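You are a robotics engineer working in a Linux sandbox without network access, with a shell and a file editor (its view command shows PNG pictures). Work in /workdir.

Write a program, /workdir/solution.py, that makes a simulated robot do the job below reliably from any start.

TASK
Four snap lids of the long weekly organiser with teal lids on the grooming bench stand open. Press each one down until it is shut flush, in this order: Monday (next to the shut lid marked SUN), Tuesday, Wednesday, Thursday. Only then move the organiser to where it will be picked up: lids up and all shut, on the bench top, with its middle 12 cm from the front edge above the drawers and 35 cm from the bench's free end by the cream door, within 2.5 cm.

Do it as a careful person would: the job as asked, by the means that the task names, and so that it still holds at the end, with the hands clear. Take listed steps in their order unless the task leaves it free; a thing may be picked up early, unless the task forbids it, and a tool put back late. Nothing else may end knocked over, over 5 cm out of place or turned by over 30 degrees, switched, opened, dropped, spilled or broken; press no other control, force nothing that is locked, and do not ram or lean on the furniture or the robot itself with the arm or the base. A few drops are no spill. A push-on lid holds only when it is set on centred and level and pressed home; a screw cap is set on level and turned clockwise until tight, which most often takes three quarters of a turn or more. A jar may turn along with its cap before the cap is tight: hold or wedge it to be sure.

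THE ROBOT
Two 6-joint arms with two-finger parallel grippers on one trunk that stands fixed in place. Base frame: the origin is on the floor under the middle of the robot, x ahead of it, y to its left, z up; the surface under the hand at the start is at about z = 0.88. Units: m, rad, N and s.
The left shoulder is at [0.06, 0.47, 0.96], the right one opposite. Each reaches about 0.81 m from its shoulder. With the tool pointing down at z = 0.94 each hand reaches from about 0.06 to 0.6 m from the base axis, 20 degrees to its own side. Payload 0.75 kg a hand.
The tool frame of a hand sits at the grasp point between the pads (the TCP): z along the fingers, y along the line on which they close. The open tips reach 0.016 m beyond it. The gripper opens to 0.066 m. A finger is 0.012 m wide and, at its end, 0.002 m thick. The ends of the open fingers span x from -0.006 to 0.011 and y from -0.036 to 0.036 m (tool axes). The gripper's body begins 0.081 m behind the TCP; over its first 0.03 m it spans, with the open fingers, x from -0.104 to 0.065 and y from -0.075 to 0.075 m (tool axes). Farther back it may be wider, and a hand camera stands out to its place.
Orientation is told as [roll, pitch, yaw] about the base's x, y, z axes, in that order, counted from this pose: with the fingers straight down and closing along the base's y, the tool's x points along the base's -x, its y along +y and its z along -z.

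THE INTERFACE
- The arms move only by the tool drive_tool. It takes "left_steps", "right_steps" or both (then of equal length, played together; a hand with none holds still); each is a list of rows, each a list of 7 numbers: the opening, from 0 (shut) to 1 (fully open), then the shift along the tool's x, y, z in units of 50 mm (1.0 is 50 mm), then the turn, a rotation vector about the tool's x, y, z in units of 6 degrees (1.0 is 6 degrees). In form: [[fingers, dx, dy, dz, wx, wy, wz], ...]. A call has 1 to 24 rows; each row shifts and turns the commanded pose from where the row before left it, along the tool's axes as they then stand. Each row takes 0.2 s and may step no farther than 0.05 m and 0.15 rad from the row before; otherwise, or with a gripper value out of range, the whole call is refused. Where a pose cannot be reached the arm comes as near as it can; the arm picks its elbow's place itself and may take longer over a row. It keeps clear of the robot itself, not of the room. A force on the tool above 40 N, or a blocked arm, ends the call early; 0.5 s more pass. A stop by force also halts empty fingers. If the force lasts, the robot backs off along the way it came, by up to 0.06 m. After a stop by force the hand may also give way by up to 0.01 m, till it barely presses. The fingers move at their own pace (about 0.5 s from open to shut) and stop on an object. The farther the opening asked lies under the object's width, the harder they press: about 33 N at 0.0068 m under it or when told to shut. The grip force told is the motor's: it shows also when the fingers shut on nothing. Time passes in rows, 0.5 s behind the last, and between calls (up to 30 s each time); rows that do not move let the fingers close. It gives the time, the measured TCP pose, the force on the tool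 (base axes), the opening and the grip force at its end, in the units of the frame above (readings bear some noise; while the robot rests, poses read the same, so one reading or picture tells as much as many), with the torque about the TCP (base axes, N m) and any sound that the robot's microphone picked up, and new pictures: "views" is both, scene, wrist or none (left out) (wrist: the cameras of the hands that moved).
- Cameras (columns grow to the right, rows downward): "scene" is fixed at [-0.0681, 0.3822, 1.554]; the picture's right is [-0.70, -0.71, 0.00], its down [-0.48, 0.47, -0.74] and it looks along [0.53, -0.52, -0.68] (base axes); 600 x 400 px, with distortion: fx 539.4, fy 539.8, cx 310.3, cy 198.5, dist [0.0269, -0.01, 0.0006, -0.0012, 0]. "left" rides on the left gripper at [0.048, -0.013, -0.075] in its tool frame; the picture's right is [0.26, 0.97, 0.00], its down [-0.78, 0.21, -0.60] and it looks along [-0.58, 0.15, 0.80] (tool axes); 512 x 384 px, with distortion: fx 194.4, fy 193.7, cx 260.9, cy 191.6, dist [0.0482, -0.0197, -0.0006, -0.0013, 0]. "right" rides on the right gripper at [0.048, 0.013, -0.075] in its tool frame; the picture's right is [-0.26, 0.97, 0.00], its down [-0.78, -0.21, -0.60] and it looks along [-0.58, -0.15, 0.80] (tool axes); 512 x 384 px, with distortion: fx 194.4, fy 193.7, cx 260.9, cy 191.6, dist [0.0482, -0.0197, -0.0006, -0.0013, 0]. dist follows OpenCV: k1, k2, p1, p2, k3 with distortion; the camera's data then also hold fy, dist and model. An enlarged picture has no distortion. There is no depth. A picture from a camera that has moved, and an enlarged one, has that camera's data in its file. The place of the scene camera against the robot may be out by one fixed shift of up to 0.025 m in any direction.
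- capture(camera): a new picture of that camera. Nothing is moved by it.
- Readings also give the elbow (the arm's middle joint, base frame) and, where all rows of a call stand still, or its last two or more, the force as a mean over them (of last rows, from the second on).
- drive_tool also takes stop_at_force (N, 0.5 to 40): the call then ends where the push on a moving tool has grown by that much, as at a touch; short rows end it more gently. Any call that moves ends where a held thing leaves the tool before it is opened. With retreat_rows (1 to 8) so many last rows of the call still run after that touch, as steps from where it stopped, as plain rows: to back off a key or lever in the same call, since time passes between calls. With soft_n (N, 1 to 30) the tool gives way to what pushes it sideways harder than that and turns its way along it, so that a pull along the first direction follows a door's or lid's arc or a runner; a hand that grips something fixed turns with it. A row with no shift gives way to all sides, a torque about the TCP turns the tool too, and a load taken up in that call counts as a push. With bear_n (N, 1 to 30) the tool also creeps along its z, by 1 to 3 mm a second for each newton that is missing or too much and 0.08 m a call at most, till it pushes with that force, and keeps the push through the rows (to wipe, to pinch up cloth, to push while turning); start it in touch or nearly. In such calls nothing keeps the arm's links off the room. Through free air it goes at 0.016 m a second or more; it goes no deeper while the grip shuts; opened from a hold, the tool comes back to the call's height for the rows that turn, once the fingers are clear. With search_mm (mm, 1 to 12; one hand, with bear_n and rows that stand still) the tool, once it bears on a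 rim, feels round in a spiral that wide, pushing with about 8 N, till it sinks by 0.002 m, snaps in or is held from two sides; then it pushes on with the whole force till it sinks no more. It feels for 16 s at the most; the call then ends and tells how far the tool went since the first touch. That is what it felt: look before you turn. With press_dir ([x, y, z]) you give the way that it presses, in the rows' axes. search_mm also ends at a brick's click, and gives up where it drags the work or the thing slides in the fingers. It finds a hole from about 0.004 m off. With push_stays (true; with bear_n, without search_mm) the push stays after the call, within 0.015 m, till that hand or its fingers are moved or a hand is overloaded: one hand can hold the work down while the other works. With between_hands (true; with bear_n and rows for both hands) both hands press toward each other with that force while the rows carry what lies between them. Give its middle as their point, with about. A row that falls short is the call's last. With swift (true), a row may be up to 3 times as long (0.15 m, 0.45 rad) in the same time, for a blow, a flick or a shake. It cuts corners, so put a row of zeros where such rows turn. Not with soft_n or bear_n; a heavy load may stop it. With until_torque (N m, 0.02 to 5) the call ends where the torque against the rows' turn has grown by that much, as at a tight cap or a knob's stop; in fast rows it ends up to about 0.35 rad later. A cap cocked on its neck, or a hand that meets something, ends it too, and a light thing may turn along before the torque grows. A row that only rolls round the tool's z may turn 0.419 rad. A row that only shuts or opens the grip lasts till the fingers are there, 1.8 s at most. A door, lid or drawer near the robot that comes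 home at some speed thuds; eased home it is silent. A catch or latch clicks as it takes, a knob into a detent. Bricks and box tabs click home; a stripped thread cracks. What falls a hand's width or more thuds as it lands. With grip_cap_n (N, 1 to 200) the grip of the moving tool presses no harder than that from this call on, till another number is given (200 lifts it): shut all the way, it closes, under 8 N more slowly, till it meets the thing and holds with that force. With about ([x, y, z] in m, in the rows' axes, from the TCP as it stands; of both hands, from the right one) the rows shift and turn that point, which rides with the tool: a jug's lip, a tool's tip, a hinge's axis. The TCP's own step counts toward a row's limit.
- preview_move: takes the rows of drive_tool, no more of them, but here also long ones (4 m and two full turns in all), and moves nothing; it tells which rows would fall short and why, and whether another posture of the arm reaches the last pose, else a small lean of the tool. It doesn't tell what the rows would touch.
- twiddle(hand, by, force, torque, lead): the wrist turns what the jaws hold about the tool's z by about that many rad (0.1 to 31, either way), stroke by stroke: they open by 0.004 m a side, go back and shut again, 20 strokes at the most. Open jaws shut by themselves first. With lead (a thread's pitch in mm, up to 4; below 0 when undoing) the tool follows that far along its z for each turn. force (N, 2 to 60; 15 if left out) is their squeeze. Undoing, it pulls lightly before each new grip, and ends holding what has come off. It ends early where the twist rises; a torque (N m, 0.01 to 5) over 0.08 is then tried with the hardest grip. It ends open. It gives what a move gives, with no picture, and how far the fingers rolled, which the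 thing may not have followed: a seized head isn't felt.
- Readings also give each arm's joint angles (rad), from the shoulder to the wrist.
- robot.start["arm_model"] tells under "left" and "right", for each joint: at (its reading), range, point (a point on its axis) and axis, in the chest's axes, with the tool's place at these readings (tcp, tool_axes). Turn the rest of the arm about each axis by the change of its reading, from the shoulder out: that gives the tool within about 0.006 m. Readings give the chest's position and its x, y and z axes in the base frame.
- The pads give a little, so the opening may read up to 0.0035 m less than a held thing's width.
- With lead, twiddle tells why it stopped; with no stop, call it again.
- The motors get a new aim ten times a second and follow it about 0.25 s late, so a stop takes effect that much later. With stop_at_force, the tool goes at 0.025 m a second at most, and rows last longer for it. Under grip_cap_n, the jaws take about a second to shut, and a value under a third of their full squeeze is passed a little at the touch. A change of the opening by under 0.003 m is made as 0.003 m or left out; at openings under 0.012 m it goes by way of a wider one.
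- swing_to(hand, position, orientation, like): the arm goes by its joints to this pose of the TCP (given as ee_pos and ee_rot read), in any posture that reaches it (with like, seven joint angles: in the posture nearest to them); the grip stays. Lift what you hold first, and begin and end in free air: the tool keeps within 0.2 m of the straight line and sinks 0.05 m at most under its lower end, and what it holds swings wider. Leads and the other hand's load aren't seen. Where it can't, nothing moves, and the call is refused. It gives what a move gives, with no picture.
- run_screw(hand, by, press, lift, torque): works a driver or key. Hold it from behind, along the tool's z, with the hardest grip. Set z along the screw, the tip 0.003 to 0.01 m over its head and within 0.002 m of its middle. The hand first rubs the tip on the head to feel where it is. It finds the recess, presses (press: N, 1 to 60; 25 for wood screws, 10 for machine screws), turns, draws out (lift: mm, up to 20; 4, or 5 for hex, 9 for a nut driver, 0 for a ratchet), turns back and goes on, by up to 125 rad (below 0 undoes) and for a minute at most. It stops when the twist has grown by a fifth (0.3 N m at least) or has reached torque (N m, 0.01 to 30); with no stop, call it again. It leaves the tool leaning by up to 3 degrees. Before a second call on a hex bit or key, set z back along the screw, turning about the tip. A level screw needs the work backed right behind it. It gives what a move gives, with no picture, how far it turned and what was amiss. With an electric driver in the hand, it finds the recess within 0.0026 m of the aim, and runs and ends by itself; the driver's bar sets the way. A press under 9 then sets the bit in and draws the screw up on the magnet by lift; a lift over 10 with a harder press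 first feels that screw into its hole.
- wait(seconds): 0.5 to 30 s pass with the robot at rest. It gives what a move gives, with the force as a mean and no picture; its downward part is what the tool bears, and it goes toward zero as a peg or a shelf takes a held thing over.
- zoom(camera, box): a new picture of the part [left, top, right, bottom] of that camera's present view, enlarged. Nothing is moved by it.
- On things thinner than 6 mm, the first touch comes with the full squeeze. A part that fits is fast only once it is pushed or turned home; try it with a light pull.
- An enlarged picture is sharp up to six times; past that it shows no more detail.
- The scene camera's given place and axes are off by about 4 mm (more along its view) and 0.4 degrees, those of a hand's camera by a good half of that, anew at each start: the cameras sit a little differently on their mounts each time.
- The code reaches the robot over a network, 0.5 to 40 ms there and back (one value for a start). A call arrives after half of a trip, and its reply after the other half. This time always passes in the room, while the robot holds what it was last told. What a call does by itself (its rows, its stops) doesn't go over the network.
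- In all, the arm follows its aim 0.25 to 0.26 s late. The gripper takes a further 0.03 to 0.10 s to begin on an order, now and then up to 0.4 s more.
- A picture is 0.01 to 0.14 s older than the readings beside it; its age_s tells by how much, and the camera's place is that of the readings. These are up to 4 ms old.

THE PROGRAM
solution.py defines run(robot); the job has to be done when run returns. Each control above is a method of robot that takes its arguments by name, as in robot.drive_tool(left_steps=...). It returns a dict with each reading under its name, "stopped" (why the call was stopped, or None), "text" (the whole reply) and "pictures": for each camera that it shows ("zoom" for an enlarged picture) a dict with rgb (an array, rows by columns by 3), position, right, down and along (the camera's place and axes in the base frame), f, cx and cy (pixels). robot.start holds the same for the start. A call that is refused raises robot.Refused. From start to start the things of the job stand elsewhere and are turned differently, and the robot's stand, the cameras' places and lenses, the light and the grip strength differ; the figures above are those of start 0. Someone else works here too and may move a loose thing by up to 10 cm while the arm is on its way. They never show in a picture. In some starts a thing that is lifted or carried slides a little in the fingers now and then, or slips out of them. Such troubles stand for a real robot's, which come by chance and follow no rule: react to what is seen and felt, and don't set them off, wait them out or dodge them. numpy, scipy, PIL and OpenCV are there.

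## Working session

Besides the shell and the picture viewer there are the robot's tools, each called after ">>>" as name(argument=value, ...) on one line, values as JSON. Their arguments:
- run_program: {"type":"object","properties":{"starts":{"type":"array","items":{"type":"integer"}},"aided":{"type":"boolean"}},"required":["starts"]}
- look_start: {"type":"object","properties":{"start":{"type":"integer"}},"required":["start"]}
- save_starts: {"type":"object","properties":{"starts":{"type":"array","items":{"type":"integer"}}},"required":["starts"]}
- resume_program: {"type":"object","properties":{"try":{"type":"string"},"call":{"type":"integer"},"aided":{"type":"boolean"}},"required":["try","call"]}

Start 0 reads:
time_s: 0.0
left_ee_pos: [0.3847, 0.2621, 1.0577]
left_ee_rot: [0.005, 0.01, -0.002]
left_contact_force: [0.3, -0.5, 0.8]
left_moment: [0.0, -0.01, -0.02]
left_opening: 0.066
left_grasp_force: 0.1
left_joint angles: [0.569, 0.094, 0.0, 1.461, 0.002, 1.599, 0.567]
left_elbow: [0.1339, 0.4231, 1.2529]
right_ee_pos: [0.2888, -0.0306, 1.0555]
right_ee_rot: [-0.012, 0.007, 0.0]
right_contact_force: [0.2, 0.3, 1.5]
right_moment: [-0.06, 0.04, 0.0]
right_opening: 0.066
right_grasp_force: 0.0
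right_joint angles: [1.091, 0.545, 0.0, 0.791, 0.002, 1.819, 1.089]
right_elbow: [0.155, -0.2869, 1.1859]
chest position: [-0.0001, -0.0001, 0.96]
chest axes: [[1.0, -0.0004, 0.0], [0.0004, 1.0, 0.0], [0.0, 0.0, 1.0]]
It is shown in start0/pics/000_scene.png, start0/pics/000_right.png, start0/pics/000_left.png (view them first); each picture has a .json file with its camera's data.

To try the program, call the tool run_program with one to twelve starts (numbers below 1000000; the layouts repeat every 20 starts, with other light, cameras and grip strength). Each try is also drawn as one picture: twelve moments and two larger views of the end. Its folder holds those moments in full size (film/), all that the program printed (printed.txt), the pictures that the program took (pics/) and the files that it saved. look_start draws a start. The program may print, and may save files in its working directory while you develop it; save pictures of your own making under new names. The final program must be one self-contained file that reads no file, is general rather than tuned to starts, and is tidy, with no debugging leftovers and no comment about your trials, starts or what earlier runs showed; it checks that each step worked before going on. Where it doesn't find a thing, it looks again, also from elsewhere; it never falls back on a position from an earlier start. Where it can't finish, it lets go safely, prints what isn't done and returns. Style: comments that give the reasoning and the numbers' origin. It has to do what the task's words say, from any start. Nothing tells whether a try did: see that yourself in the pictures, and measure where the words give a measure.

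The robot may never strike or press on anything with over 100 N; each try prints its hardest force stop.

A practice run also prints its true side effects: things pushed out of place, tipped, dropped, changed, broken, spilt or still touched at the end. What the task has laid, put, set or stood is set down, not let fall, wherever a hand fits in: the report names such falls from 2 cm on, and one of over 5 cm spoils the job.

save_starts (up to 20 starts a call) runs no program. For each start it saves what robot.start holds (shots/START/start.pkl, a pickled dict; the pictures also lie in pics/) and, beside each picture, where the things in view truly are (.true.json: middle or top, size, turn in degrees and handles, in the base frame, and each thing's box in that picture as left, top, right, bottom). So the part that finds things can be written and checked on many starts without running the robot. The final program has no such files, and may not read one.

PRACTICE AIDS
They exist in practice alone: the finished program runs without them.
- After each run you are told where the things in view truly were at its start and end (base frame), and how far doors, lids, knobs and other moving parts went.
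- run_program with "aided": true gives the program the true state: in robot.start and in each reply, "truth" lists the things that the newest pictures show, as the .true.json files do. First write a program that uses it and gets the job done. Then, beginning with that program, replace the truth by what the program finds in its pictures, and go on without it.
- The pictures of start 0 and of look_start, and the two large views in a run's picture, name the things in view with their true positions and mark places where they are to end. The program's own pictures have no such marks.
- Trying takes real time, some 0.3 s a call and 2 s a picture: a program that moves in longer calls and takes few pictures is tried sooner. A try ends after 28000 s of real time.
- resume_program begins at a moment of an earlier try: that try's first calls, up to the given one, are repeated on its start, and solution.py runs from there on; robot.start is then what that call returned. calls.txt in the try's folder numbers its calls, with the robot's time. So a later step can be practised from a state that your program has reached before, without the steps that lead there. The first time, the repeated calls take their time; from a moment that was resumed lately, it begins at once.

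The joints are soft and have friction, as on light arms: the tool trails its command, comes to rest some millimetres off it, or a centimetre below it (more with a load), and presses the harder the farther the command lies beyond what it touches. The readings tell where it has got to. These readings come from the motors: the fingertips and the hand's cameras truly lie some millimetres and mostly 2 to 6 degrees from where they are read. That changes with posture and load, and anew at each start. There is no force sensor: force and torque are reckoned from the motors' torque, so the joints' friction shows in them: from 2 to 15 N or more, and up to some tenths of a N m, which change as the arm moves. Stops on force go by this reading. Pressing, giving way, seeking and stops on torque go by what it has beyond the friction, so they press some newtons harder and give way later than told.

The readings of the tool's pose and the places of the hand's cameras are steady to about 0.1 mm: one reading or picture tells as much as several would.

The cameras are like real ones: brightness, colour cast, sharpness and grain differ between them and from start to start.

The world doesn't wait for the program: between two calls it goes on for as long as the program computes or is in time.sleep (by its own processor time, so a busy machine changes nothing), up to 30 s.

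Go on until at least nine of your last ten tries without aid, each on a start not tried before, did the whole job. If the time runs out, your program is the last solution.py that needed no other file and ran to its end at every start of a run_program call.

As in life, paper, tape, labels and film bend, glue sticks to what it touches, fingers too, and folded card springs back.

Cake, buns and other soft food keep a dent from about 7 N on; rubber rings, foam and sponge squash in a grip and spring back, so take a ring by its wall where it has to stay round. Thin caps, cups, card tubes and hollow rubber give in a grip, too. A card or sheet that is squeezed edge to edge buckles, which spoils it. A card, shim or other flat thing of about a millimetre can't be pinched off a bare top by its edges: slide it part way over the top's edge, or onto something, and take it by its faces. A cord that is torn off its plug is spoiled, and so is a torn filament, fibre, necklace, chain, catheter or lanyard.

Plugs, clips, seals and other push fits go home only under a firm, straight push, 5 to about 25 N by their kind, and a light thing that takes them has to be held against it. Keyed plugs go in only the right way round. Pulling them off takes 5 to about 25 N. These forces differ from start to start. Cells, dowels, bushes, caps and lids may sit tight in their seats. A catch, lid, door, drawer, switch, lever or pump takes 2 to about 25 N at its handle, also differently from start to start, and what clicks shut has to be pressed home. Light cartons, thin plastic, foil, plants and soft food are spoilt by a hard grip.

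```bash
cd /workdir; ls -laR . | head -50; cat start0/pics/*.json; nproc; free -g; python3 -c "import cv2, scipy, numpy; print(cv2.__version__, scipy.__version__, numpy.__version__)"; python3 --version
```

```text
.:
total 16
drwxr-xr-x  4 agent agent 4096 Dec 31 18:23 .
drwxr-xr-x 22 root  root  4096 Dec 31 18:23 ..
drwxr-xr-x  2 agent agent 4096 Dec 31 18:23 pics
drwxr-xr-x  3 agent agent 4096 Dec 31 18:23 start0

./pics:
total 8
drwxr-xr-x 2 agent agent 4096 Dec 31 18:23 .
drwxr-xr-x 4 agent agent 4096 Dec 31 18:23 ..

./start0:
total 12
drwxr-xr-x 3 agent agent 4096 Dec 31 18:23 .
drwxr-xr-x 4 agent agent 4096 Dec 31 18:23 ..
drwxr-xr-x 2 agent agent 4096 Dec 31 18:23 pics

./start0/pics:
total 936
drwxr-xr-x 2 agent agent   4096 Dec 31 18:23 .
drwxr-xr-x 3 agent agent   4096 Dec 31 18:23 ..
-rw-r--r-- 1 agent agent    276 Jan  1  1970 000_left.json
-rw-r--r-- 1 agent agent 244841 Jan  1  1970 000_left.png
-rw-r--r-- 1 agent agent    280 Jan  1  1970 000_right.json
-rw-r--r-- 1 agent agent 315412 Jan  1  1970 000_right.png
-rw-r--r-- 1 agent agent    275 Jan  1  1970 000_scene.json
-rw-r--r-- 1 agent agent 369635 Jan  1  1970 000_scene.png
{"position": [0.3377, 0.2498, 1.1318], "right": [-0.2546, 0.967, 0.0081], "down": [0.7823, 0.201, 0.5895], "along": [0.5684, 0.1565, -0.8077], "f": 194.4, "cx": 260.9, "cy": 191.6, "fy": 193.7, "dist": [0.0482, -0.0197, -0.0006, -0.0013, 0], "model": "radial", "age_s": 0.028}{"position": [0.2408, -0.0175, 1.1291], "right": [0.2558, 0.9666, -0.0135], "down": [0.7801, -0.1981, 0.5935], "along": [0.571, -0.1623, -0.8047], "f": 194.4, "cx": 260.9, "cy": 191.6, "fy": 193.7, "dist": [0.0482, -0.0197, -0.0006, -0.0013, 0], "model": "radial", "age_s": 0.027}{"position": [-0.0681, 0.3822, 1.554], "right": [-0.7006, -0.7135, 0.0], "down": [-0.4822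, 0.4734, -0.7371], "along": [0.526, -0.5164, -0.6757], "f": 539.4, "cx": 310.3, "cy": 198.5, "fy": 539.8, "dist": [0.0269, -0.01, 0.0006, -0.0012, 0], "model": "radial", "age_s": 0.064}2
               total        used        free      shared  buff/cache   available
Mem:               3           0           3           0           0           3
Swap:              0           0           0
4.12.0 1.16.1 2.3.5
Python 3.13.15
```

View /workdir/start0/pics/000_scene.png

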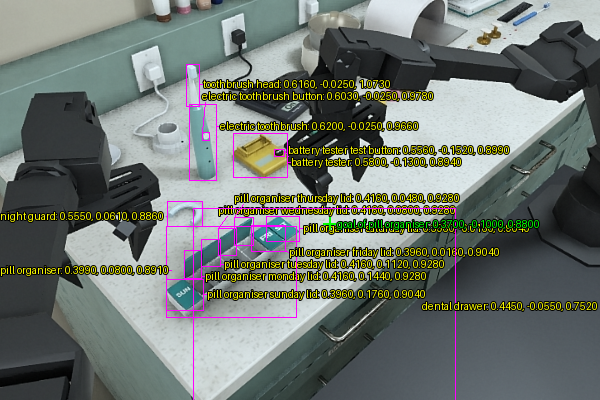

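View /workdir/start0/pics/000_right.png

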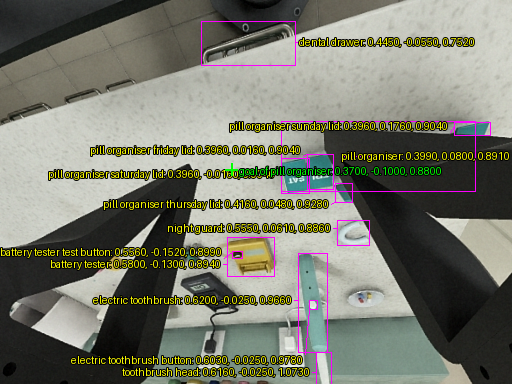

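View /workdir/start0/pics/000_left.png

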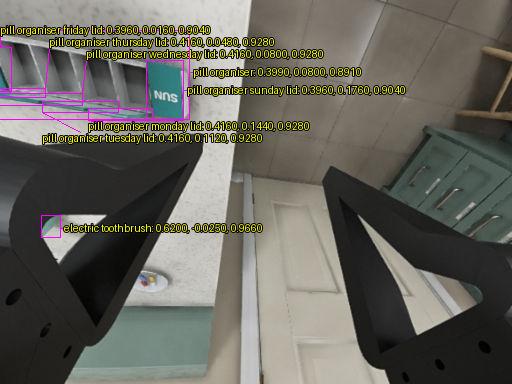

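>>> save_starts(starts=[0,1,2,3,4,5,6,7,8,9,10,11,12,13,14,15,16,17,18,19])

```text
shots/0: start.pkl, pics/000_scene.true.json, pics/000_right.true.json, pics/000_left.true.json
shots/1: start.pkl, pics/000_scene.true.json, pics/000_right.true.json, pics/000_left.true.json
shots/2: start.pkl, pics/000_scene.true.json, pics/000_right.true.json, pics/000_left.true.json
shots/3: start.pkl, pics/000_scene.true.json, pics/000_right.true.json, pics/000_left.true.json
shots/4: start.pkl, pics/000_scene.true.json, pics/000_right.true.json, pics/000_left.true.json
shots/5: start.pkl, pics/000_scene.true.json, pics/000_right.true.json, pics/000_left.true.json
shots/6: start.pkl, pics/000_scene.true.json, pics/000_right.true.json, pics/000_left.true.json
shots/7: start.pkl, pics/000_scene.true.json, pics/000_right.true.json, pics/000_left.true.json
shots/8: start.pkl, pics/000_scene.true.json, pics/000_right.true.json, pics/000_left.true.json
shots/9: start.pkl, pics/000_scene.true.json, pics/000_right.true.json, pics/000_left.true.json
shots/10: start.pkl, pics/000_scene.true.json, pics/000_right.true.json, pics/000_left.true.json
shots/11: start.pkl, pics/000_scene.true.json, pics/000_right.true.json, pics/000_left.true.json
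shots/12: start.pkl, pics/000_scene.true.json, pics/000_right.true.json, pics/000_left.true.json
shots/13: start.pkl, pics/000_scene.true.json, pics/000_right.true.json, pics/000_left.true.json
shots/14: start.pkl, pics/000_scene.true.json, pics/000_right.true.json, pics/000_left.true.json
shots/15: start.pkl, pics/000_scene.true.json, pics/000_right.true.json, pics/000_left.true.json
shots/16: start.pkl, pics/000_scene.true.json, pics/000_right.true.json, pics/000_left.true.json
shots/17: start.pkl, pics/000_scene.true.json, pics/000_right.true.json, pics/000_left.true.json
shots/18: start.pkl, pics/000_scene.true.json, pics/000_right.true.json, pics/000_left.true.json
shots/19: start.pkl, pics/000_scene.true.json, pics/000_right.true.json, pics/000_left.true.json
```

```bash
cd /workdir; ls -R shots/0; cat shots/0/pics/000_scene.true.json; python3 -c "
import pickle
s=pickle.load(open('shots/0/start.pkl','rb'))
for k,v in s.items():
    if k=='pictures':
        for c,p in v.items(): print(c,{a:(b.shape if hasattr(b,'shape') else b) for a,b in p.items()})
    else: print(k,':',v)
"
```

```text
shots/0:
pics
start.pkl

shots/0/pics:
000_left.json
000_left.png
000_left.true.json
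000_right.json
000_right.png
000_right.true.json
000_scene.json
000_scene.png
000_scene.true.json
{"time_s": 0.0, "things": [{"name": "pill organiser monday lid", "centre": [0.416, 0.144, 0.928], "handles": [[0.41, 0.144, 0.951]], "moves": "turns", "axis": [0.0, 1.0, 0.0], "pivot": [0.422, 0.144, 0.903], "now": 75.0, "shut_open": [0.0, 120.0], "box": [184, 250, 201, 278]}, {"name": "pill organiser tuesday lid", "centre": [0.416, 0.112, 0.928], "handles": [[0.41, 0.112, 0.951]], "moves": "turns", "axis": [0.0, 1.0, 0.0], "pivot": [0.422, 0.112, 0.903], "now": 75.0, "shut_open": [0.0, 120.0], "box": [201, 239, 220, 266]}, {"name": "pill organiser wednesday lid", "centre": [0.416, 0.08, 0.928], "handles": [[0.41, 0.08, 0.951]], "moves": "turns", "axis": [0.0, 1.0, 0.0], "pivot": [0.422, 0.08, 0.903], "now": 75.0, "shut_open": [0.0, 120.0], "box": [218, 228, 236, 255]}, {"name": "pill organiser thursday lid", "centre": [0.416, 0.048, 0.928], "handles": [[0.41, 0.048, 0.951]], "moves": "turns", "axis": [0.0, 1.0, 0.0], "pivot": [0.422, 0.048, 0.903], "now": 75.0, "shut_open": [0.0, 120.0], "box": [234, 217, 253, 245]}, {"name": "pill organiser", "centre": [0.399, 0.08, 0.891], "size": [0.224, 0.044, 0.022], "yaw": -90.0, "tilt": 0, "foot_top_z": [0.88, 0.902], "box": [166, 226, 296, 317]}, {"name": "grooming bench", "top": [0.55, -0.968, 0.88], "size": [0.54, 2.34], "yaw": 180.0}, {"name": "pill organiser sunday lid", "centre": [0.396, 0.176, 0.904], "handles": [[0.372, 0.176, 0.904]], "moves": "turns", "axis": [0.0, 1.0, 0.0], "pivot": [0.422, 0.176, 0.903], "now": -0.0, "shut_open": [0.0, 120.0], "box": [166, 279, 203, 310]}, {"name": "pill organiser saturday lid", "centre": [0.396, -0.016, 0.904], "handles": [[0.372, -0.016, 0.904]], "moves": "turns", "axis": [0.0, 1.0, 0.0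], "pivot": [0.421, -0.016, 0.903], "now": -0.0, "shut_open": [0.0, 120.0], "box": [266, 216, 299, 241]}, {"name": "pill organiser friday lid", "centre": [0.396, 0.016, 0.904], "handles": [[0.372, 0.016, 0.904]], "moves": "turns", "axis": [0.0, 1.0, 0.0], "pivot": [0.422, 0.016, 0.903], "now": -0.0, "shut_open": [0.0, 120.0], "box": [251, 225, 285, 251]}, {"name": "night guard", "centre": [0.555, 0.061, 0.886], "size": [0.064, 0.048, 0.017], "yaw": -160.0, "tilt": 0, "foot_top_z": [0.878, 0.894], "box": [167, 201, 202, 226]}, {"name": "electric toothbrush button", "centre": [0.603, -0.025, 0.978], "handles": [[0.6, -0.025, 0.978]], "moves": "slides", "axis": [1.0, 0.0, 0.0], "now": -0.0, "shut_open": [0.0, 0.003], "box": [202, 132, 209, 140]}, {"name": "toothbrush head", "centre": [0.616, -0.025, 1.073], "size": [0.013, 0.02, 0.074], "yaw": -90.0, "tilt": 0, "foot_top_z": [1.036, 1.11], "box": [186, 64, 199, 106]}, {"name": "battery tester test button", "centre": [0.556, -0.152, 0.899], "handles": [[0.556, -0.152, 0.901]], "moves": "slides", "axis": [0.0, 0.0, -1.0], "now": -0.0, "shut_open": [0.0, 0.003], "box": [274, 149, 284, 156]}, {"name": "dental drawer", "centre": [0.445, -0.055, 0.752], "handles": [[0.238, -0.054, 0.773]], "moves": "slides", "axis": [-1.0, 0.0, 0.0], "now": 0.0, "shut_open": [0.0, 0.39], "box": [193, 208, 455, 404]}, {"name": "electric toothbrush", "centre": [0.62, -0.025, 0.966], "size": [0.031, 0.031, 0.172], "yaw": -90.0, "tilt": 0, "foot_top_z": [0.88, 1.052], "box": [189, 104, 216, 180]}, {"name": "battery tester", "centre": [0.58, -0.13, 0.894], "size": [0.075, 0.095, 0.028], "yaw": -90.0, "tilt": 0, "foot_top_z": [0.88, 0.908], "box": [233, 133, 287, 177]}]}stopped : None
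text : time_s: 0.0
left_ee_pos: [0.3847, 0.2621, 1.0577]
left_ee_rot: [0.005, 0.01, -0.002]
left_contact_force: [0.3, -0.5, 0.8]
left_moment: [0.0, -0.01, -0.02]
left_opening: 0.066
left_grasp_force: 0.1
left_joint angles: [0.569, 0.094, 0.0, 1.461, 0.002, 1.599, 0.567]
left_elbow: [0.1339, 0.4231, 1.2529]
right_ee_pos: [0.2888, -0.0306, 1.0555]
right_ee_rot: [-0.012, 0.007, 0.0]
right_contact_force: [0.2, 0.3, 1.5]
right_moment: [-0.06, 0.04, 0.0]
right_opening: 0.066
right_grasp_force: 0.0
right_joint angles: [1.091, 0.545, 0.0, 0.791, 0.002, 1.819, 1.089]
right_elbow: [0.155, -0.2869, 1.1859]
chest position: [-0.0001, -0.0001, 0.96]
chest axes: [[1.0, -0.0004, 0.0], [0.0004, 1.0, 0.0], [0.0, 0.0, 1.0]]
time_s : 0.0
left_ee_pos : [0.3847, 0.2621, 1.0577]
left_ee_rot : [0.005, 0.01, -0.002]
left_contact_force : [0.3, -0.5, 0.8]
left_moment : [0.0, -0.01, -0.02]
left_opening : 0.066
left_grasp_force : 0.1
left_joint angles : [0.569, 0.094, 0.0, 1.461, 0.002, 1.599, 0.567]
left_elbow : [0.1339, 0.4231, 1.2529]
right_ee_pos : [0.2888, -0.0306, 1.0555]
right_ee_rot : [-0.012, 0.007, 0.0]
right_contact_force : [0.2, 0.3, 1.5]
right_moment : [-0.06, 0.04, 0.0]
right_opening : 0.066
right_grasp_force : 0.0
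right_joint angles : [1.091, 0.545, 0.0, 0.791, 0.002, 1.819, 1.089]
right_elbow : [0.155, -0.2869, 1.1859]
chest position : [-0.0001, -0.0001, 0.96]
chest axes : [[1.0, -0.0004, 0.0], [0.0004, 1.0, 0.0], [0.0, 0.0, 1.0]]
scene {'position': (3,), 'right': (3,), 'down': (3,), 'along': (3,), 'f': 539.4, 'cx': 310.3, 'cy': 198.5, 'fy': 539.8, 'dist': (5,), 'model': 'radial', 'age_s': 0.064, 'rgb': (400, 600, 3)}
right {'position': (3,), 'right': (3,), 'down': (3,), 'along': (3,), 'f': 194.4, 'cx': 260.9, 'cy': 191.6, 'fy': 193.7, 'dist': (5,), 'model': 'radial', 'age_s': 0.027, 'rgb': (384, 512, 3)}
left {'position': (3,), 'right': (3,), 'down': (3,), 'along': (3,), 'f': 194.4, 'cx': 260.9, 'cy': 191.6, 'fy': 193.7, 'dist': (5,), 'model': 'radial', 'age_s': 0.028, 'rgb': (384, 512, 3)}
arm_model : {'left': {'at': [0.56845, 0.09477, 0.0, 1.46119, 0.00105, 1.59785, 0.56671], 'range': [[-3.05433, 3.05433], [-1.81514, 1.22173], [0.0, 0.0], [0.03491, 3.10669], [-3.05433, 3.05433], [-1.8326, 2.19911], [-3.05433, 3.05433]], 'point': [[0.06, 0.47, -0.048], [0.06, 0.47, 0.0], [0.06, 0.47, 0.0], [0.1339, 0.4228, 0.293], [0.3024, 0.3151, 0.296], [0.3867, 0.2613, 0.2975], [0.3856, 0.2619, 0.1927]], 'axis': [[0.0, 0.0, -1.0], [0.5383, 0.8428, 0.0], [0.0, 0.0, 0.0], [0.5383, 0.8428, 0.0], [-0.8427, 0.5382, -0.0148], [0.5383, 0.8428, -0.001], [0.0108, -0.0058, 0.9999]], 'slides': [False, False, False, False, False, False, False], 'tcp': [0.3846, 0.2625, 0.0977], 'tool_axes': [[-0.9999, 0.001, 0.0101], [0.001, 1.0, 0.0058], [-0.01, 0.0058, -0.9999]]}, 'right': {'at': [1.09101, 0.54489, 0.0, 0.79133, 0.00087, 1.81951, 1.08978], 'range': [[-3.05433, 3.05433], [-1.81514, 1.22173], [0.0, 0.0], [0.03491, 3.10669], [-3.05433, 3.05433], [-1.8326, 2.19911], [-3.05433, 3.05433]], 'point': [[0.06, -0.47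, -0.0481], [0.06, -0.47, 0.0], [0.06, -0.47, 0.0], [0.1553, -0.2869, 0.2257], [0.2451, -0.1143, 0.2721], [0.29, -0.028, 0.2954], [0.2892, -0.0293, 0.1906]], 'axis': [[0.0, 0.0, 1.0], [-0.8871, 0.4616, 0.0], [0.0, 0.0, 0.0], [-0.8871, 0.4616, 0.0], [0.4489, 0.8628, 0.2323], [-0.8872, 0.4614, 0.0009], [-0.0074, -0.0122, -0.9999]], 'slides': [False, False, False, False, False, False, False], 'tcp': [0.2886, -0.0304, 0.0956], 'tool_axes': [[-1.0, -0.0007, 0.0066], [-0.0008, 0.9999, -0.0122], [-0.0066, -0.0122, -0.9999]]}}
```

```bash
cd /workdir; cat > summ.py <<'E'
import pickle,json,sys,numpy as np
from PIL import Image
ims=[]
for i in range(20):
    s=pickle.load(open(f'shots/{i}/start.pkl','rb'))
    th={}
    for c in ['scene','left','right']:
        for t in json.load(open(f'shots/{i}/pics/000_{c}.true.json'))['things']: th[t['name']]=t
    o=th['pill organiser']; b=th.get('grooming bench')
    print(i,o['centre'],o['size'],o['yaw'],'| bench',b and (b['top'],b['size'],b['yaw']))
    print('    lids',[(d[:3],th.get(f'pill organiser {d} lid',{}).get('now')) for d in 'sunday monday tuesday wednesday thursday friday saturday'.split()])
    print('    L',s['left_ee_pos'],'R',s['right_ee_pos'],'cam',s['pictures']['scene']['position'], s['chest position'])
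    print('    ',[(n,t.get('centre')) for n,t in th.items() if 'pill org' not in n and 'button' not in n and 'bench' not in n])
    ims.append(s['pictures']['scene']['rgb'])
for k in range(0,20,6):
    g=ims[k:k+6]
    while len(g)<6: g.append(g[0]*0)
    Image.fromarray(np.vstack([np.hstack(g[j:j+2]) for j in (0,2,4)])).save(f'/tmp/m{k}.png')
E
python3 summ.py
```

```text
0 [0.399, 0.08, 0.891] [0.224, 0.044, 0.022] -90.0 | bench ([0.55, -0.968, 0.88], [0.54, 2.34], 180.0)
    lids [('sun', -0.0), ('mon', 75.0), ('tue', 75.0), ('wed', 75.0), ('thu', 75.0), ('fri', -0.0), ('sat', -0.0)]
    L [0.3847, 0.2621, 1.0577] R [0.2888, -0.0306, 1.0555] cam [-0.0681  0.3822  1.554 ] [-0.0001, -0.0001, 0.96]
     [('night guard', [0.555, 0.061, 0.886]), ('toothbrush head', [0.616, -0.025, 1.073]), ('dental drawer', [0.445, -0.055, 0.752]), ('electric toothbrush', [0.62, -0.025, 0.966]), ('battery tester', [0.58, -0.13, 0.894])]
1 [0.469, -0.082, 0.891] [0.224, 0.044, 0.022] -90.0 | bench None
    lids [('sun', -0.0), ('mon', 75.0), ('tue', 75.0), ('wed', 75.0), ('thu', 75.0), ('fri', -0.0), ('sat', -0.0)]
    L [0.3631, 0.6718, 1.0446] R [0.3532, -0.2239, 1.0575] cam [ 0.7628 -0.3869  1.5148] [-0.0, 0.0001, 0.96]
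     [('white aa cell', [0.6, -0.334, 0.887]), ('green aa cell', [0.6, -0.36, 0.887]), ('battery tester', [0.63, -0.18, 0.894]), ('toothbrush head', [0.666, -0.073, 1.073])]
2 [0.415, -0.03, 0.891] [0.224, 0.044, 0.022] -90.0 | bench None
    lids [('sun', -0.0), ('mon', 75.0), ('tue', 75.0), ('wed', 75.0), ('thu', 75.0), ('fri', -0.0), ('sat', -0.0)]
    L [0.3419, 0.7004, 1.0438] R [0.2709, -0.1042, 1.1037] cam [0.828  0.4909 1.6973] [0.0003, 0.0, 0.9599]
     [('toothbrush head', [0.616, -0.077, 1.073]), ('night guard', [0.555, 0.009, 0.886]), ('electric toothbrush', [0.62, -0.077, 0.966]), ('battery tester', [0.58, -0.18, 0.894]), ('dental drawer', [0.445, -0.105, 0.752]), ('white aa cell', [0.55, -0.282, 0.887])]
3 [0.415, -0.13, 0.891] [0.224, 0.044, 0.022] -90.0 | bench None
    lids [('sun', -0.0), ('mon', 75.0), ('tue', 75.0), ('wed', 75.0), ('thu', 75.0), ('fri', -0.0), ('sat', -0.0)]
    L [0.289, 0.0232, 1.0555] R [0.3266, -0.2622, 1.1241] cam [-0.1279 -0.4867  1.4118] [0.0, -0.0, 0.9599]
     [('toothbrush head', [0.616, -0.132, 1.073]), ('night guard', [0.555, -0.046, 0.886]), ('white aa cell', [0.55, -0.384, 0.887]), ('green aa cell', [0.55, -0.358, 0.887]), ('battery tester', [0.58, -0.23, 0.894])]
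4 [0.411, -0.031, 0.891] [0.224, 0.044, 0.022] -90.0 | bench None
    lids [('sun', -0.0), ('mon', 75.0), ('tue', 75.0), ('wed', 75.0), ('thu', 75.0), ('fri', -0.0), ('sat', -0.0)]
    L [0.3315, 0.1248, 1.0568] R [0.3138, -0.1642, 1.0576] cam [0.8267 0.0759 1.4   ] [-0.0001, 0.0001, 0.96]
     [('night guard', [0.555, 0.018, 0.886]), ('white aa cell', [0.55, -0.282, 0.887]), ('battery tester', [0.58, -0.18, 0.894]), ('toothbrush head', [0.616, -0.068, 1.073]), ('green aa cell', [0.55, -0.308, 0.887]), ('tester bay spring', [0.604, -0.155, 0.904])]
5 [0.424, -0.015, 0.891] [0.224, 0.044, 0.022] -90.0 | bench None
    lids [('sun', -0.0), ('mon', 75.0), ('tue', 75.0), ('wed', 75.0), ('thu', 75.0), ('fri', -0.0), ('sat', -0.0)]
    L [0.3152, 0.1622, 1.0572] R [0.2734, -0.0963, 1.0559] cam [ 0.1359 -0.5058  1.4378] [0.0001, -0.0001, 0.96]
     [('night guard', [0.555, 0.006, 0.886]), ('toothbrush head', [0.616, -0.08, 1.073]), ('dental drawer', [0.445, -0.105, 0.752]), ('battery tester', [0.58, -0.18, 0.894]), ('electric toothbrush', [0.62, -0.08, 0.966]), ('tester bay spring', [0.604, -0.155, 0.904])]
6 [0.453, -0.022, 0.891] [0.224, 0.044, 0.022] -90.0 | bench None
    lids [('sun', -0.0), ('mon', 75.0), ('tue', 75.0), ('wed', 75.0), ('thu', 75.0), ('fri', -0.0), ('sat', -0.0)]
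    L [0.2698, 0.1078, 1.0778] R [0.2722, -0.1006, 1.0985] cam [ 0.727  -0.4673  1.3889] [-0.0, 0.0, 0.9601]
     [('night guard', [0.605, -0.052, 0.886]), ('toothbrush head', [0.666, -0.138, 1.073]), ('dental drawer', [0.495, -0.155, 0.752]), ('electric toothbrush', [0.67, -0.138, 0.966]), ('battery tester', [0.63, -0.23, 0.894])]
7 [0.462, 0.015, 0.891] [0.224, 0.044, 0.022] -90.0 | bench None
    lids [('sun', -0.0), ('mon', 75.0), ('tue', 75.0), ('wed', 75.0), ('thu', 75.0), ('fri', -0.0), ('sat', -0.0)]
    L [0.312, 0.1683, 1.0573] R [0.2785, -0.0819, 1.0948] cam [0.6396 0.2874 1.567 ] [0.0, 0.0, 0.9601]
     [('night guard', [0.605, -0.008, 0.886]), ('toothbrush head', [0.666, -0.094, 1.073]), ('dental drawer', [0.495, -0.105, 0.752]), ('electric toothbrush', [0.67, -0.094, 0.966]), ('battery tester', [0.63, -0.18, 0.894]), ('tester bay spring', [0.654, -0.155, 0.904])]
8 [0.422, -0.032, 0.891] [0.224, 0.044, 0.022] -90.0 | bench None
    lids [('sun', -0.0), ('mon', 75.0), ('tue', 75.0), ('wed', 75.0), ('thu', 75.0), ('fri', -0.0), ('sat', -0.0)]
    L [0.2669, 0.1149, 1.0911] R [0.3159, -0.1605, 1.0572] cam [0.4782 0.2973 1.5932] [0.0001, 0.0003, 0.9601]
     [('toothbrush head', [0.616, -0.116, 1.073]), ('battery tester', [0.58, -0.23, 0.894]), ('night guard', [0.555, -0.03, 0.886]), ('electric toothbrush', [0.62, -0.116, 0.966]), ('tester bay spring', [0.604, -0.205, 0.904]), ('dental drawer', [0.445, -0.155, 0.752])]
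9 [0.426, -0.174, 0.891] [0.224, 0.044, 0.022] -90.0 | bench None
    lids [('sun', -0.0), ('mon', 75.0), ('tue', 75.0), ('wed', 75.0), ('thu', 75.0), ('fri', -0.0), ('sat', -0.0)]
    L [0.2899, 0.0112, 1.0553] R [0.3534, -0.4176, 1.1104] cam [0.425  0.1941 1.5805] [-0.0001, -0.0, 0.96]
     [('green aa cell', [0.55, -0.46, 0.887]), ('white aa cell', [0.55, -0.382, 0.887]), ('toothbrush head', [0.616, -0.206, 1.073]), ('night guard', [0.555, -0.12, 0.886]), ('yellow wax tablet', [0.55, -0.59, 0.886])]
10 [0.454, -0.108, 0.891] [0.224, 0.044, 0.022] -90.0 | bench None
    lids [('sun', -0.0), ('mon', 75.0), ('tue', 75.0), ('wed', 75.0), ('thu', 75.0), ('fri', -0.0), ('sat', -0.0)]
    L [0.2804, 0.0762, 1.0772] R [0.2971, -0.1938, 1.1375] cam [0.6992 0.2187 1.5056] [-0.0, 0.0001, 0.9601]
     [('toothbrush head', [0.666, -0.156, 1.073]), ('night guard', [0.605, -0.07, 0.886]), ('white aa cell', [0.6, -0.332, 0.887]), ('battery tester', [0.63, -0.23, 0.894]), ('electric toothbrush', [0.67, -0.156, 0.966]), ('green aa cell', [0.6, -0.358, 0.887])]
11 [0.443, -0.147, 0.891] [0.224, 0.044, 0.022] -90.0 | bench None
    lids [('sun', -0.0), ('mon', 75.0), ('tue', 75.0), ('wed', 75.0), ('thu', 75.0), ('fri', -0.0), ('sat', -0.0)]
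    L [0.3908, 0.6222, 1.0386] R [0.2917, -0.2999, 1.1786] cam [-0.0918 -0.3145  1.6922] [-0.0001, 0.0001, 0.9601]
     [('toothbrush head', [0.666, -0.19, 1.073]), ('white aa cell', [0.6, -0.434, 0.887]), ('green aa cell', [0.6, -0.408, 0.887]), ('battery tester', [0.63, -0.28, 0.894])]
12 [0.427, -0.079, 0.891] [0.224, 0.044, 0.022] -90.0 | bench None
    lids [('sun', -0.0), ('mon', 75.0), ('tue', 75.0), ('wed', 75.0), ('thu', 75.0), ('fri', -0.0), ('sat', -0.0)]
    L [0.366, 0.6668, 1.0458] R [0.312, -0.1673, 1.0577] cam [ 0.4734 -0.3102  1.7241] [0.0001, -0.0001, 0.96]
     [('toothbrush head', [0.616, -0.108, 1.073]), ('battery tester', [0.58, -0.23, 0.894]), ('night guard', [0.555, -0.022, 0.886]), ('electric toothbrush', [0.62, -0.108, 0.966]), ('dental drawer', [0.445, -0.154, 0.752]), ('white aa cell', [0.55, -0.332, 0.887])]
13 [0.429, -0.115, 0.891] [0.224, 0.044, 0.022] -90.0 | bench None
    lids [('sun', -0.0), ('mon', 75.0), ('tue', 75.0), ('wed', 75.0), ('thu', 75.0), ('fri', -0.0), ('sat', -0.0)]
    L [0.2884, 0.0325, 1.0563] R [0.3935, -0.3283, 1.0579] cam [-0.0733 -0.4045  1.5646] [-0.0001, -0.0001, 0.9599]
     [('white aa cell', [0.55, -0.384, 0.887]), ('green aa cell', [0.55, -0.41, 0.887]), ('battery tester', [0.58, -0.23, 0.894]), ('toothbrush head', [0.616, -0.134, 1.073])]
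14 [0.405, 0.0, 0.891] [0.224, 0.044, 0.022] -90.0 | bench None
    lids [('sun', -0.0), ('mon', 75.0), ('tue', 75.0), ('wed', 75.0), ('thu', 75.0), ('fri', -0.0), ('sat', -0.0)]
    L [0.3258, 0.7198, 1.0767] R [0.2616, -0.1256, 1.0779] cam [ 0.5466 -0.286   1.6806] [0.0, -0.0, 0.9601]
     [('toothbrush head', [0.616, -0.07, 1.073]), ('dental drawer', [0.445, -0.105, 0.752]), ('battery tester', [0.58, -0.18, 0.894]), ('white aa cell', [0.55, -0.282, 0.887]), ('night guard', [0.555, 0.016, 0.886]), ('electric toothbrush', [0.62, -0.07, 0.966])]
15 [0.394, -0.008, 0.891] [0.224, 0.044, 0.022] -90.0 | bench None
    lids [('sun', -0.0), ('mon', 75.0), ('tue', 75.0), ('wed', 75.0), ('thu', 75.0), ('fri', -0.0), ('sat', -0.0)]
    L [0.2598, 0.1296, 1.107] R [0.3305, -0.1272, 1.0566] cam [-0.0709 -0.4038  1.4478] [0.0, -0.0, 0.96]
     [('white aa cell', [0.55, -0.284, 0.887]), ('battery tester', [0.58, -0.13, 0.894]), ('green aa cell', [0.55, -0.258, 0.887]), ('toothbrush head', [0.616, -0.016, 1.073]), ('tester bay spring', [0.604, -0.105, 0.904])]
16 [0.449, -0.135, 0.891] [0.224, 0.044, 0.022] -90.0 | bench None
    lids [('sun', -0.0), ('mon', 75.0), ('tue', 75.0), ('wed', 75.0), ('thu', 75.0), ('fri', -0.0), ('sat', -0.0)]
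    L [0.2889, 0.0292, 1.0554] R [0.3625, -0.3057, 1.1084] cam [ 0.5786 -0.5476  1.4845] [0.0001, -0.0001, 0.9599]
     [('toothbrush head', [0.666, -0.214, 1.073]), ('white aa cell', [0.6, -0.434, 0.887]), ('green aa cell', [0.6, -0.408, 0.887]), ('battery tester', [0.63, -0.28, 0.894]), ('electric toothbrush', [0.67, -0.214, 0.966])]
17 [0.409, -0.041, 0.891] [0.224, 0.044, 0.022] -90.0 | bench None
    lids [('sun', -0.0), ('mon', 75.0), ('tue', 75.0), ('wed', 75.0), ('thu', 75.0), ('fri', -0.0), ('sat', -0.0)]
    L [0.2761, 0.089, 1.0568] R [0.3127, -0.1658, 1.0573] cam [ 0.6354 -0.2983  1.5278] [-0.0, 0.0002, 0.96]
     [('toothbrush head', [0.616, -0.087, 1.073]), ('white aa cell', [0.55, -0.282, 0.887]), ('battery tester', [0.58, -0.18, 0.894]), ('green aa cell', [0.55, -0.308, 0.887]), ('electric toothbrush', [0.62, -0.087, 0.966]), ('night guard', [0.555, -0.001, 0.886])]
18 [0.413, -0.1, 0.891] [0.224, 0.044, 0.022] -90.0 | bench None
    lids [('sun', -0.0), ('mon', 75.0), ('tue', 75.0), ('wed', 75.0), ('thu', 75.0), ('fri', -0.0), ('sat', -0.0)]
    L [0.2869, 0.0442, 1.0562] R [0.3182, -0.2723, 1.1337] cam [ 0.7169 -0.1626  1.5513] [-0.0002, -0.0, 0.9599]
     [('toothbrush head', [0.616, -0.177, 1.073]), ('night guard', [0.555, -0.091, 0.886]), ('white aa cell', [0.55, -0.382, 0.887]), ('battery tester', [0.58, -0.28, 0.894]), ('electric toothbrush', [0.62, -0.177, 0.966]), ('green aa cell', [0.55, -0.408, 0.887])]
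19 [0.391, -0.005, 0.891] [0.224, 0.044, 0.022] -90.0 | bench None
    lids [('sun', -0.0), ('mon', 75.0), ('tue', 75.0), ('wed', 75.0), ('thu', 75.0), ('fri', -0.0), ('sat', -0.0)]
    L [0.2713, 0.1037, 1.1045] R [0.3128, -0.1665, 1.1125] cam [-0.0421 -0.4091  1.5093] [0.0003, -0.0001, 0.9601]
     [('toothbrush head', [0.616, -0.084, 1.073]), ('white aa cell', [0.55, -0.334, 0.887]), ('battery tester', [0.58, -0.18, 0.894]), ('green aa cell', [0.55, -0.308, 0.887]), ('electric toothbrush', [0.62, -0.084, 0.966])]
```

View /tmp/m0.png

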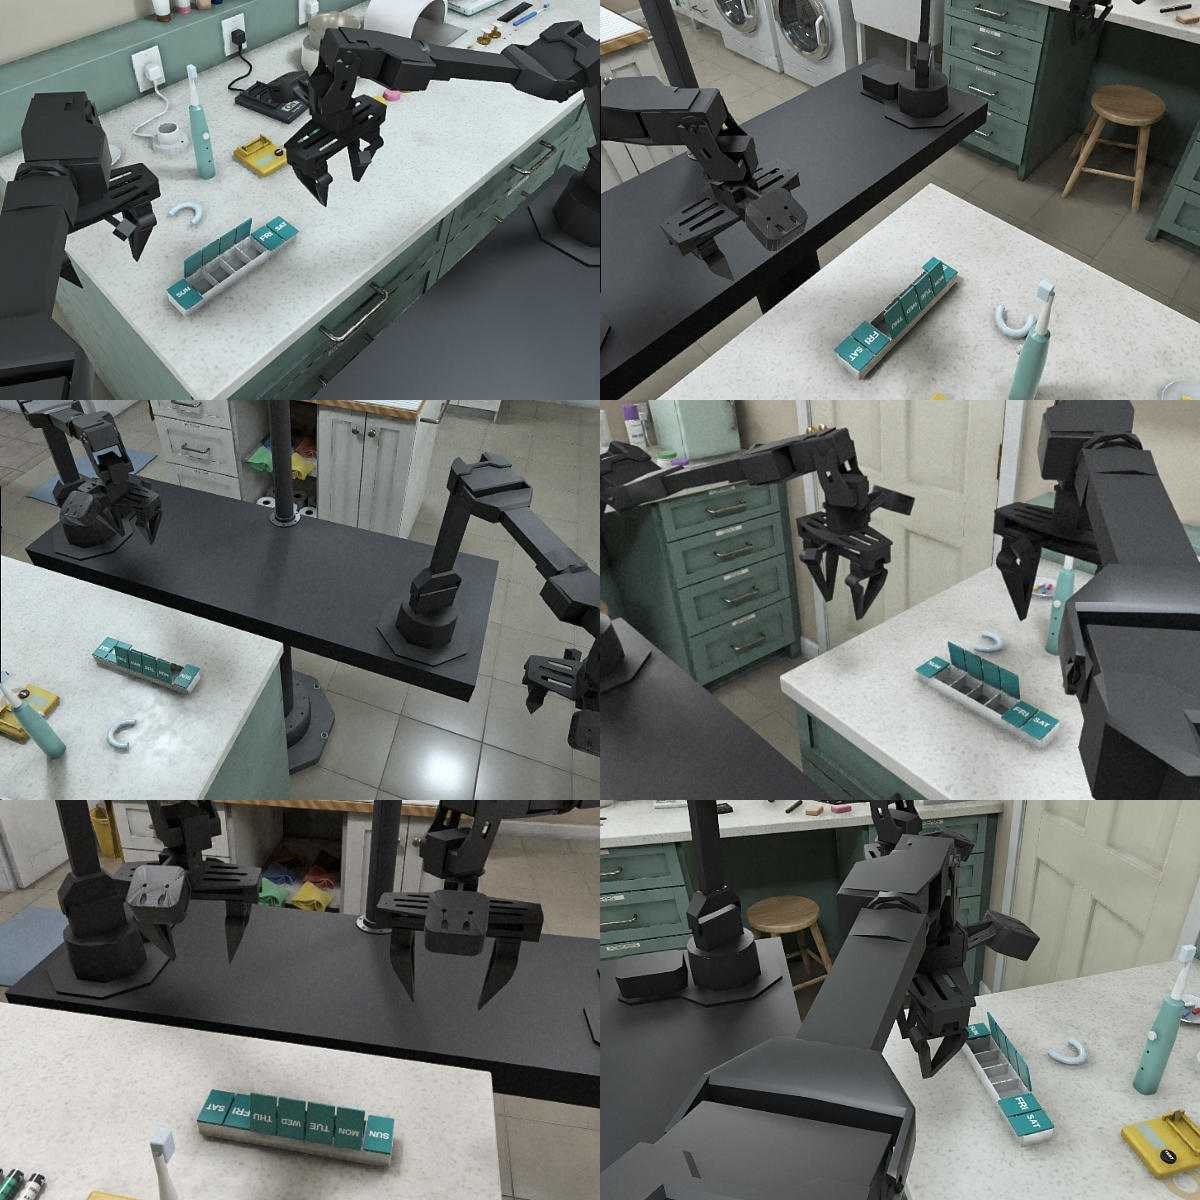

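View /tmp/m6.png

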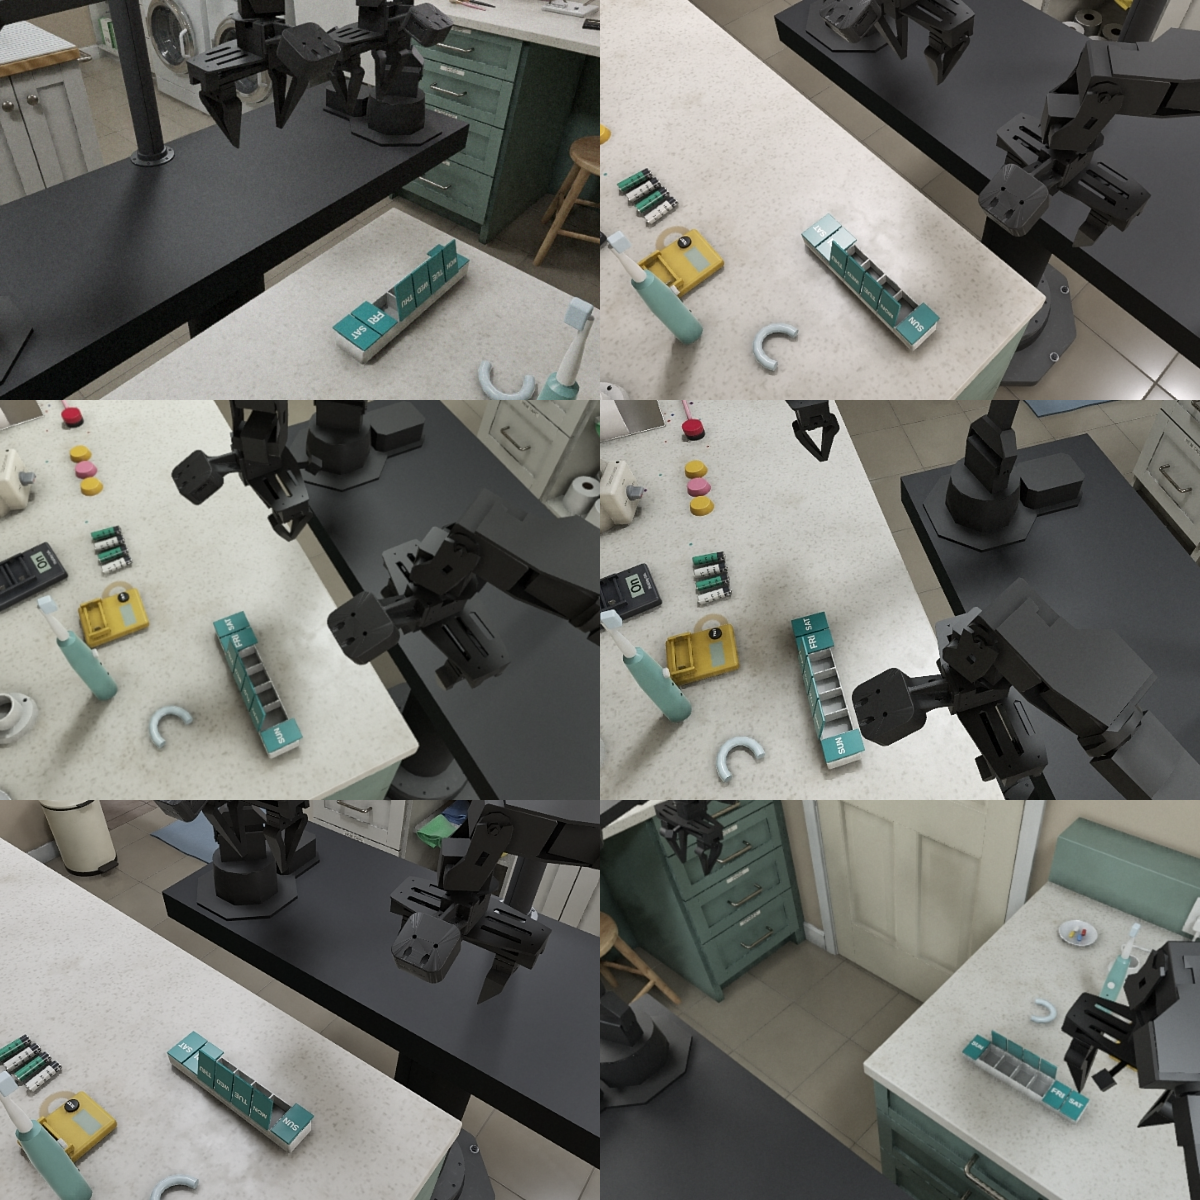

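View /tmp/m12.png

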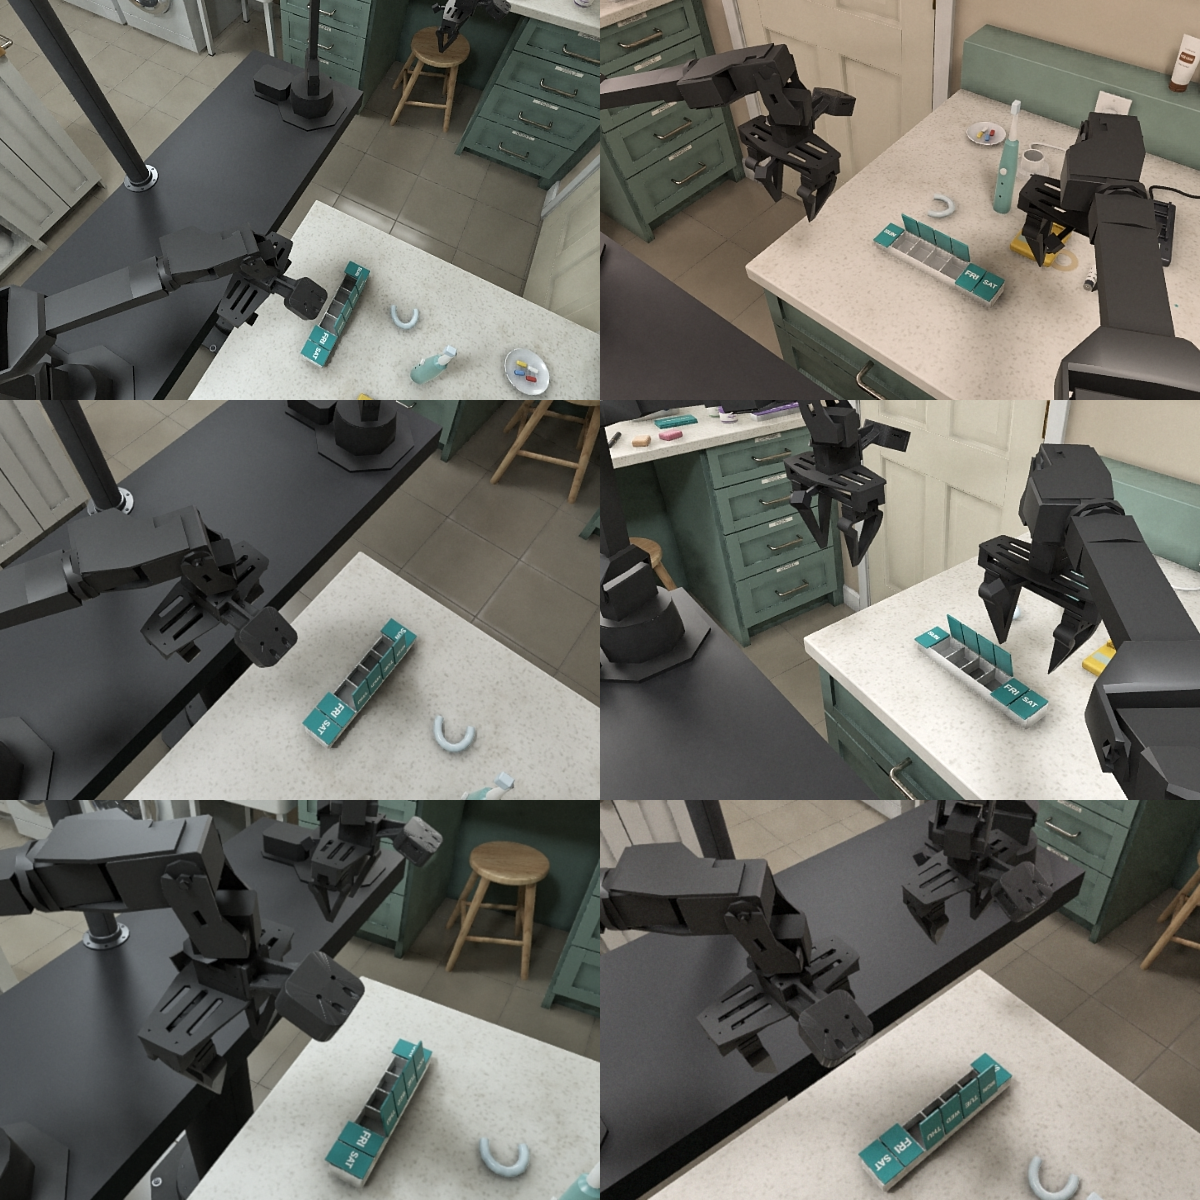

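>>> look_start(start=1)

```text
time_s: 0.0
left_ee_pos: [0.3631, 0.6718, 1.0446]
left_ee_rot: [-0.021, 0.03, 0.0]
left_contact_force: [-0.8, -0.3, 0.7]
left_moment: [-0.03, -0.05, -0.01]
left_opening: 0.0659
left_grasp_force: 0.0
left_joint angles: [-0.588, 0.04, 0.0, 1.574, 0.0, 1.564, -0.588]
left_elbow: [0.12, 0.5099, 1.257]
right_ee_pos: [0.3532, -0.2239, 1.0575]
right_ee_rot: [-0.009, 0.009, 0.0]
right_contact_force: [0.0, 0.1, 0.6]
right_moment: [0.02, -0.04, 0.0]
right_opening: 0.0659
right_grasp_force: 0.0
right_joint angles: [0.698, 0.087, 0.0, 1.473, 0.0, 1.595, 0.696]
right_elbow: [0.1249, -0.4151, 1.254]
chest position: [-0.0, 0.0001, 0.96]
chest axes: [[1.0, -0.0004, 0.0], [0.0004, 1.0, 0.0], [0.0, 0.0, 1.0]]
pictures: runs/002_start1/pics/000_scene.png, runs/002_start1/pics/000_right.png, runs/002_start1/pics/000_left.png
```

```bash
cd /workdir; cat > geo.py <<'E'
import numpy as np, cv2, pickle, json
def cam(p):
    R=np.array([p['right'],p['down'],p['along']],float)
    u,_,vt=np.linalg.svd(R); R=u@vt
    K=np.array([[p['f'],0,p['cx']],[0,p.get('fy',p['f']),p['cy']],[0,0,1.]])
    return R,np.array(p['position'],float),K,np.array(p.get('dist',np.zeros(5)),float)
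def proj(p,X):
    R,t,K,d=cam(p); X=np.atleast_2d(np.array(X,float))
    return cv2.projectPoints((X-t)@R.T,np.zeros(3),np.zeros(3),K,d)[0][:,0]
def back(p,uv,z):
    R,t,K,d=cam(p); uv=np.atleast_2d(np.array(uv,float))
    n=cv2.undistortPoints(uv[:,None],K,d)[:,0]; r=np.c_[n,np.ones(len(n))]@R
    return t+r*((z-t[2])/r[:,2])[:,None]
def ortho(p,z,x0,x1,y0,y1,res):
    xs=np.arange(x1,x0,-res); ys=np.arange(y1,y0,-res)
    X,Y=np.meshgrid(xs,ys,indexing='ij')
    uv=proj(p,np.c_[X.ravel(),Y.ravel(),np.full(X.size,z)]).reshape(*X.shape,2).astype(np.float32)
    return cv2.remap(p['rgb'],uv[...,0],uv[...,1],cv2.INTER_LINEAR)
def load(i):
    s=pickle.load(open(f'/workdir/shots/{i}/start.pkl','rb')); th={}
    for c in ['scene','left','right']:
        for t in json.load(open(f'/workdir/shots/{i}/pics/000_{c}.true.json'))['things']: th[t['name']]=t
    return s,th
E
python3 -c "
from geo import *
from PIL import Image
o=[]
for i in range(20):
    s,th=load(i); im=ortho(s['pictures']['scene'],0.88,0.15,0.7,-0.4,0.35,0.0025)
    for x in (0.25,0.3): im[int((0.7-x)/0.0025),::4]=(255,0,0)
    for y in (0.25,0.2,0.15,0.1): im[::4,int((0.35-y)/0.0025)]=(255,0,0)
    cv2.putText(im,str(i),(5,20),0,0.6,(255,255,0),2)
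    o.append(im)
Image.fromarray(np.vstack([np.hstack(o[j:j+4]) for j in range(0,20,4)])).save('/tmp/o.png')
"
```

```text
(no output)
```

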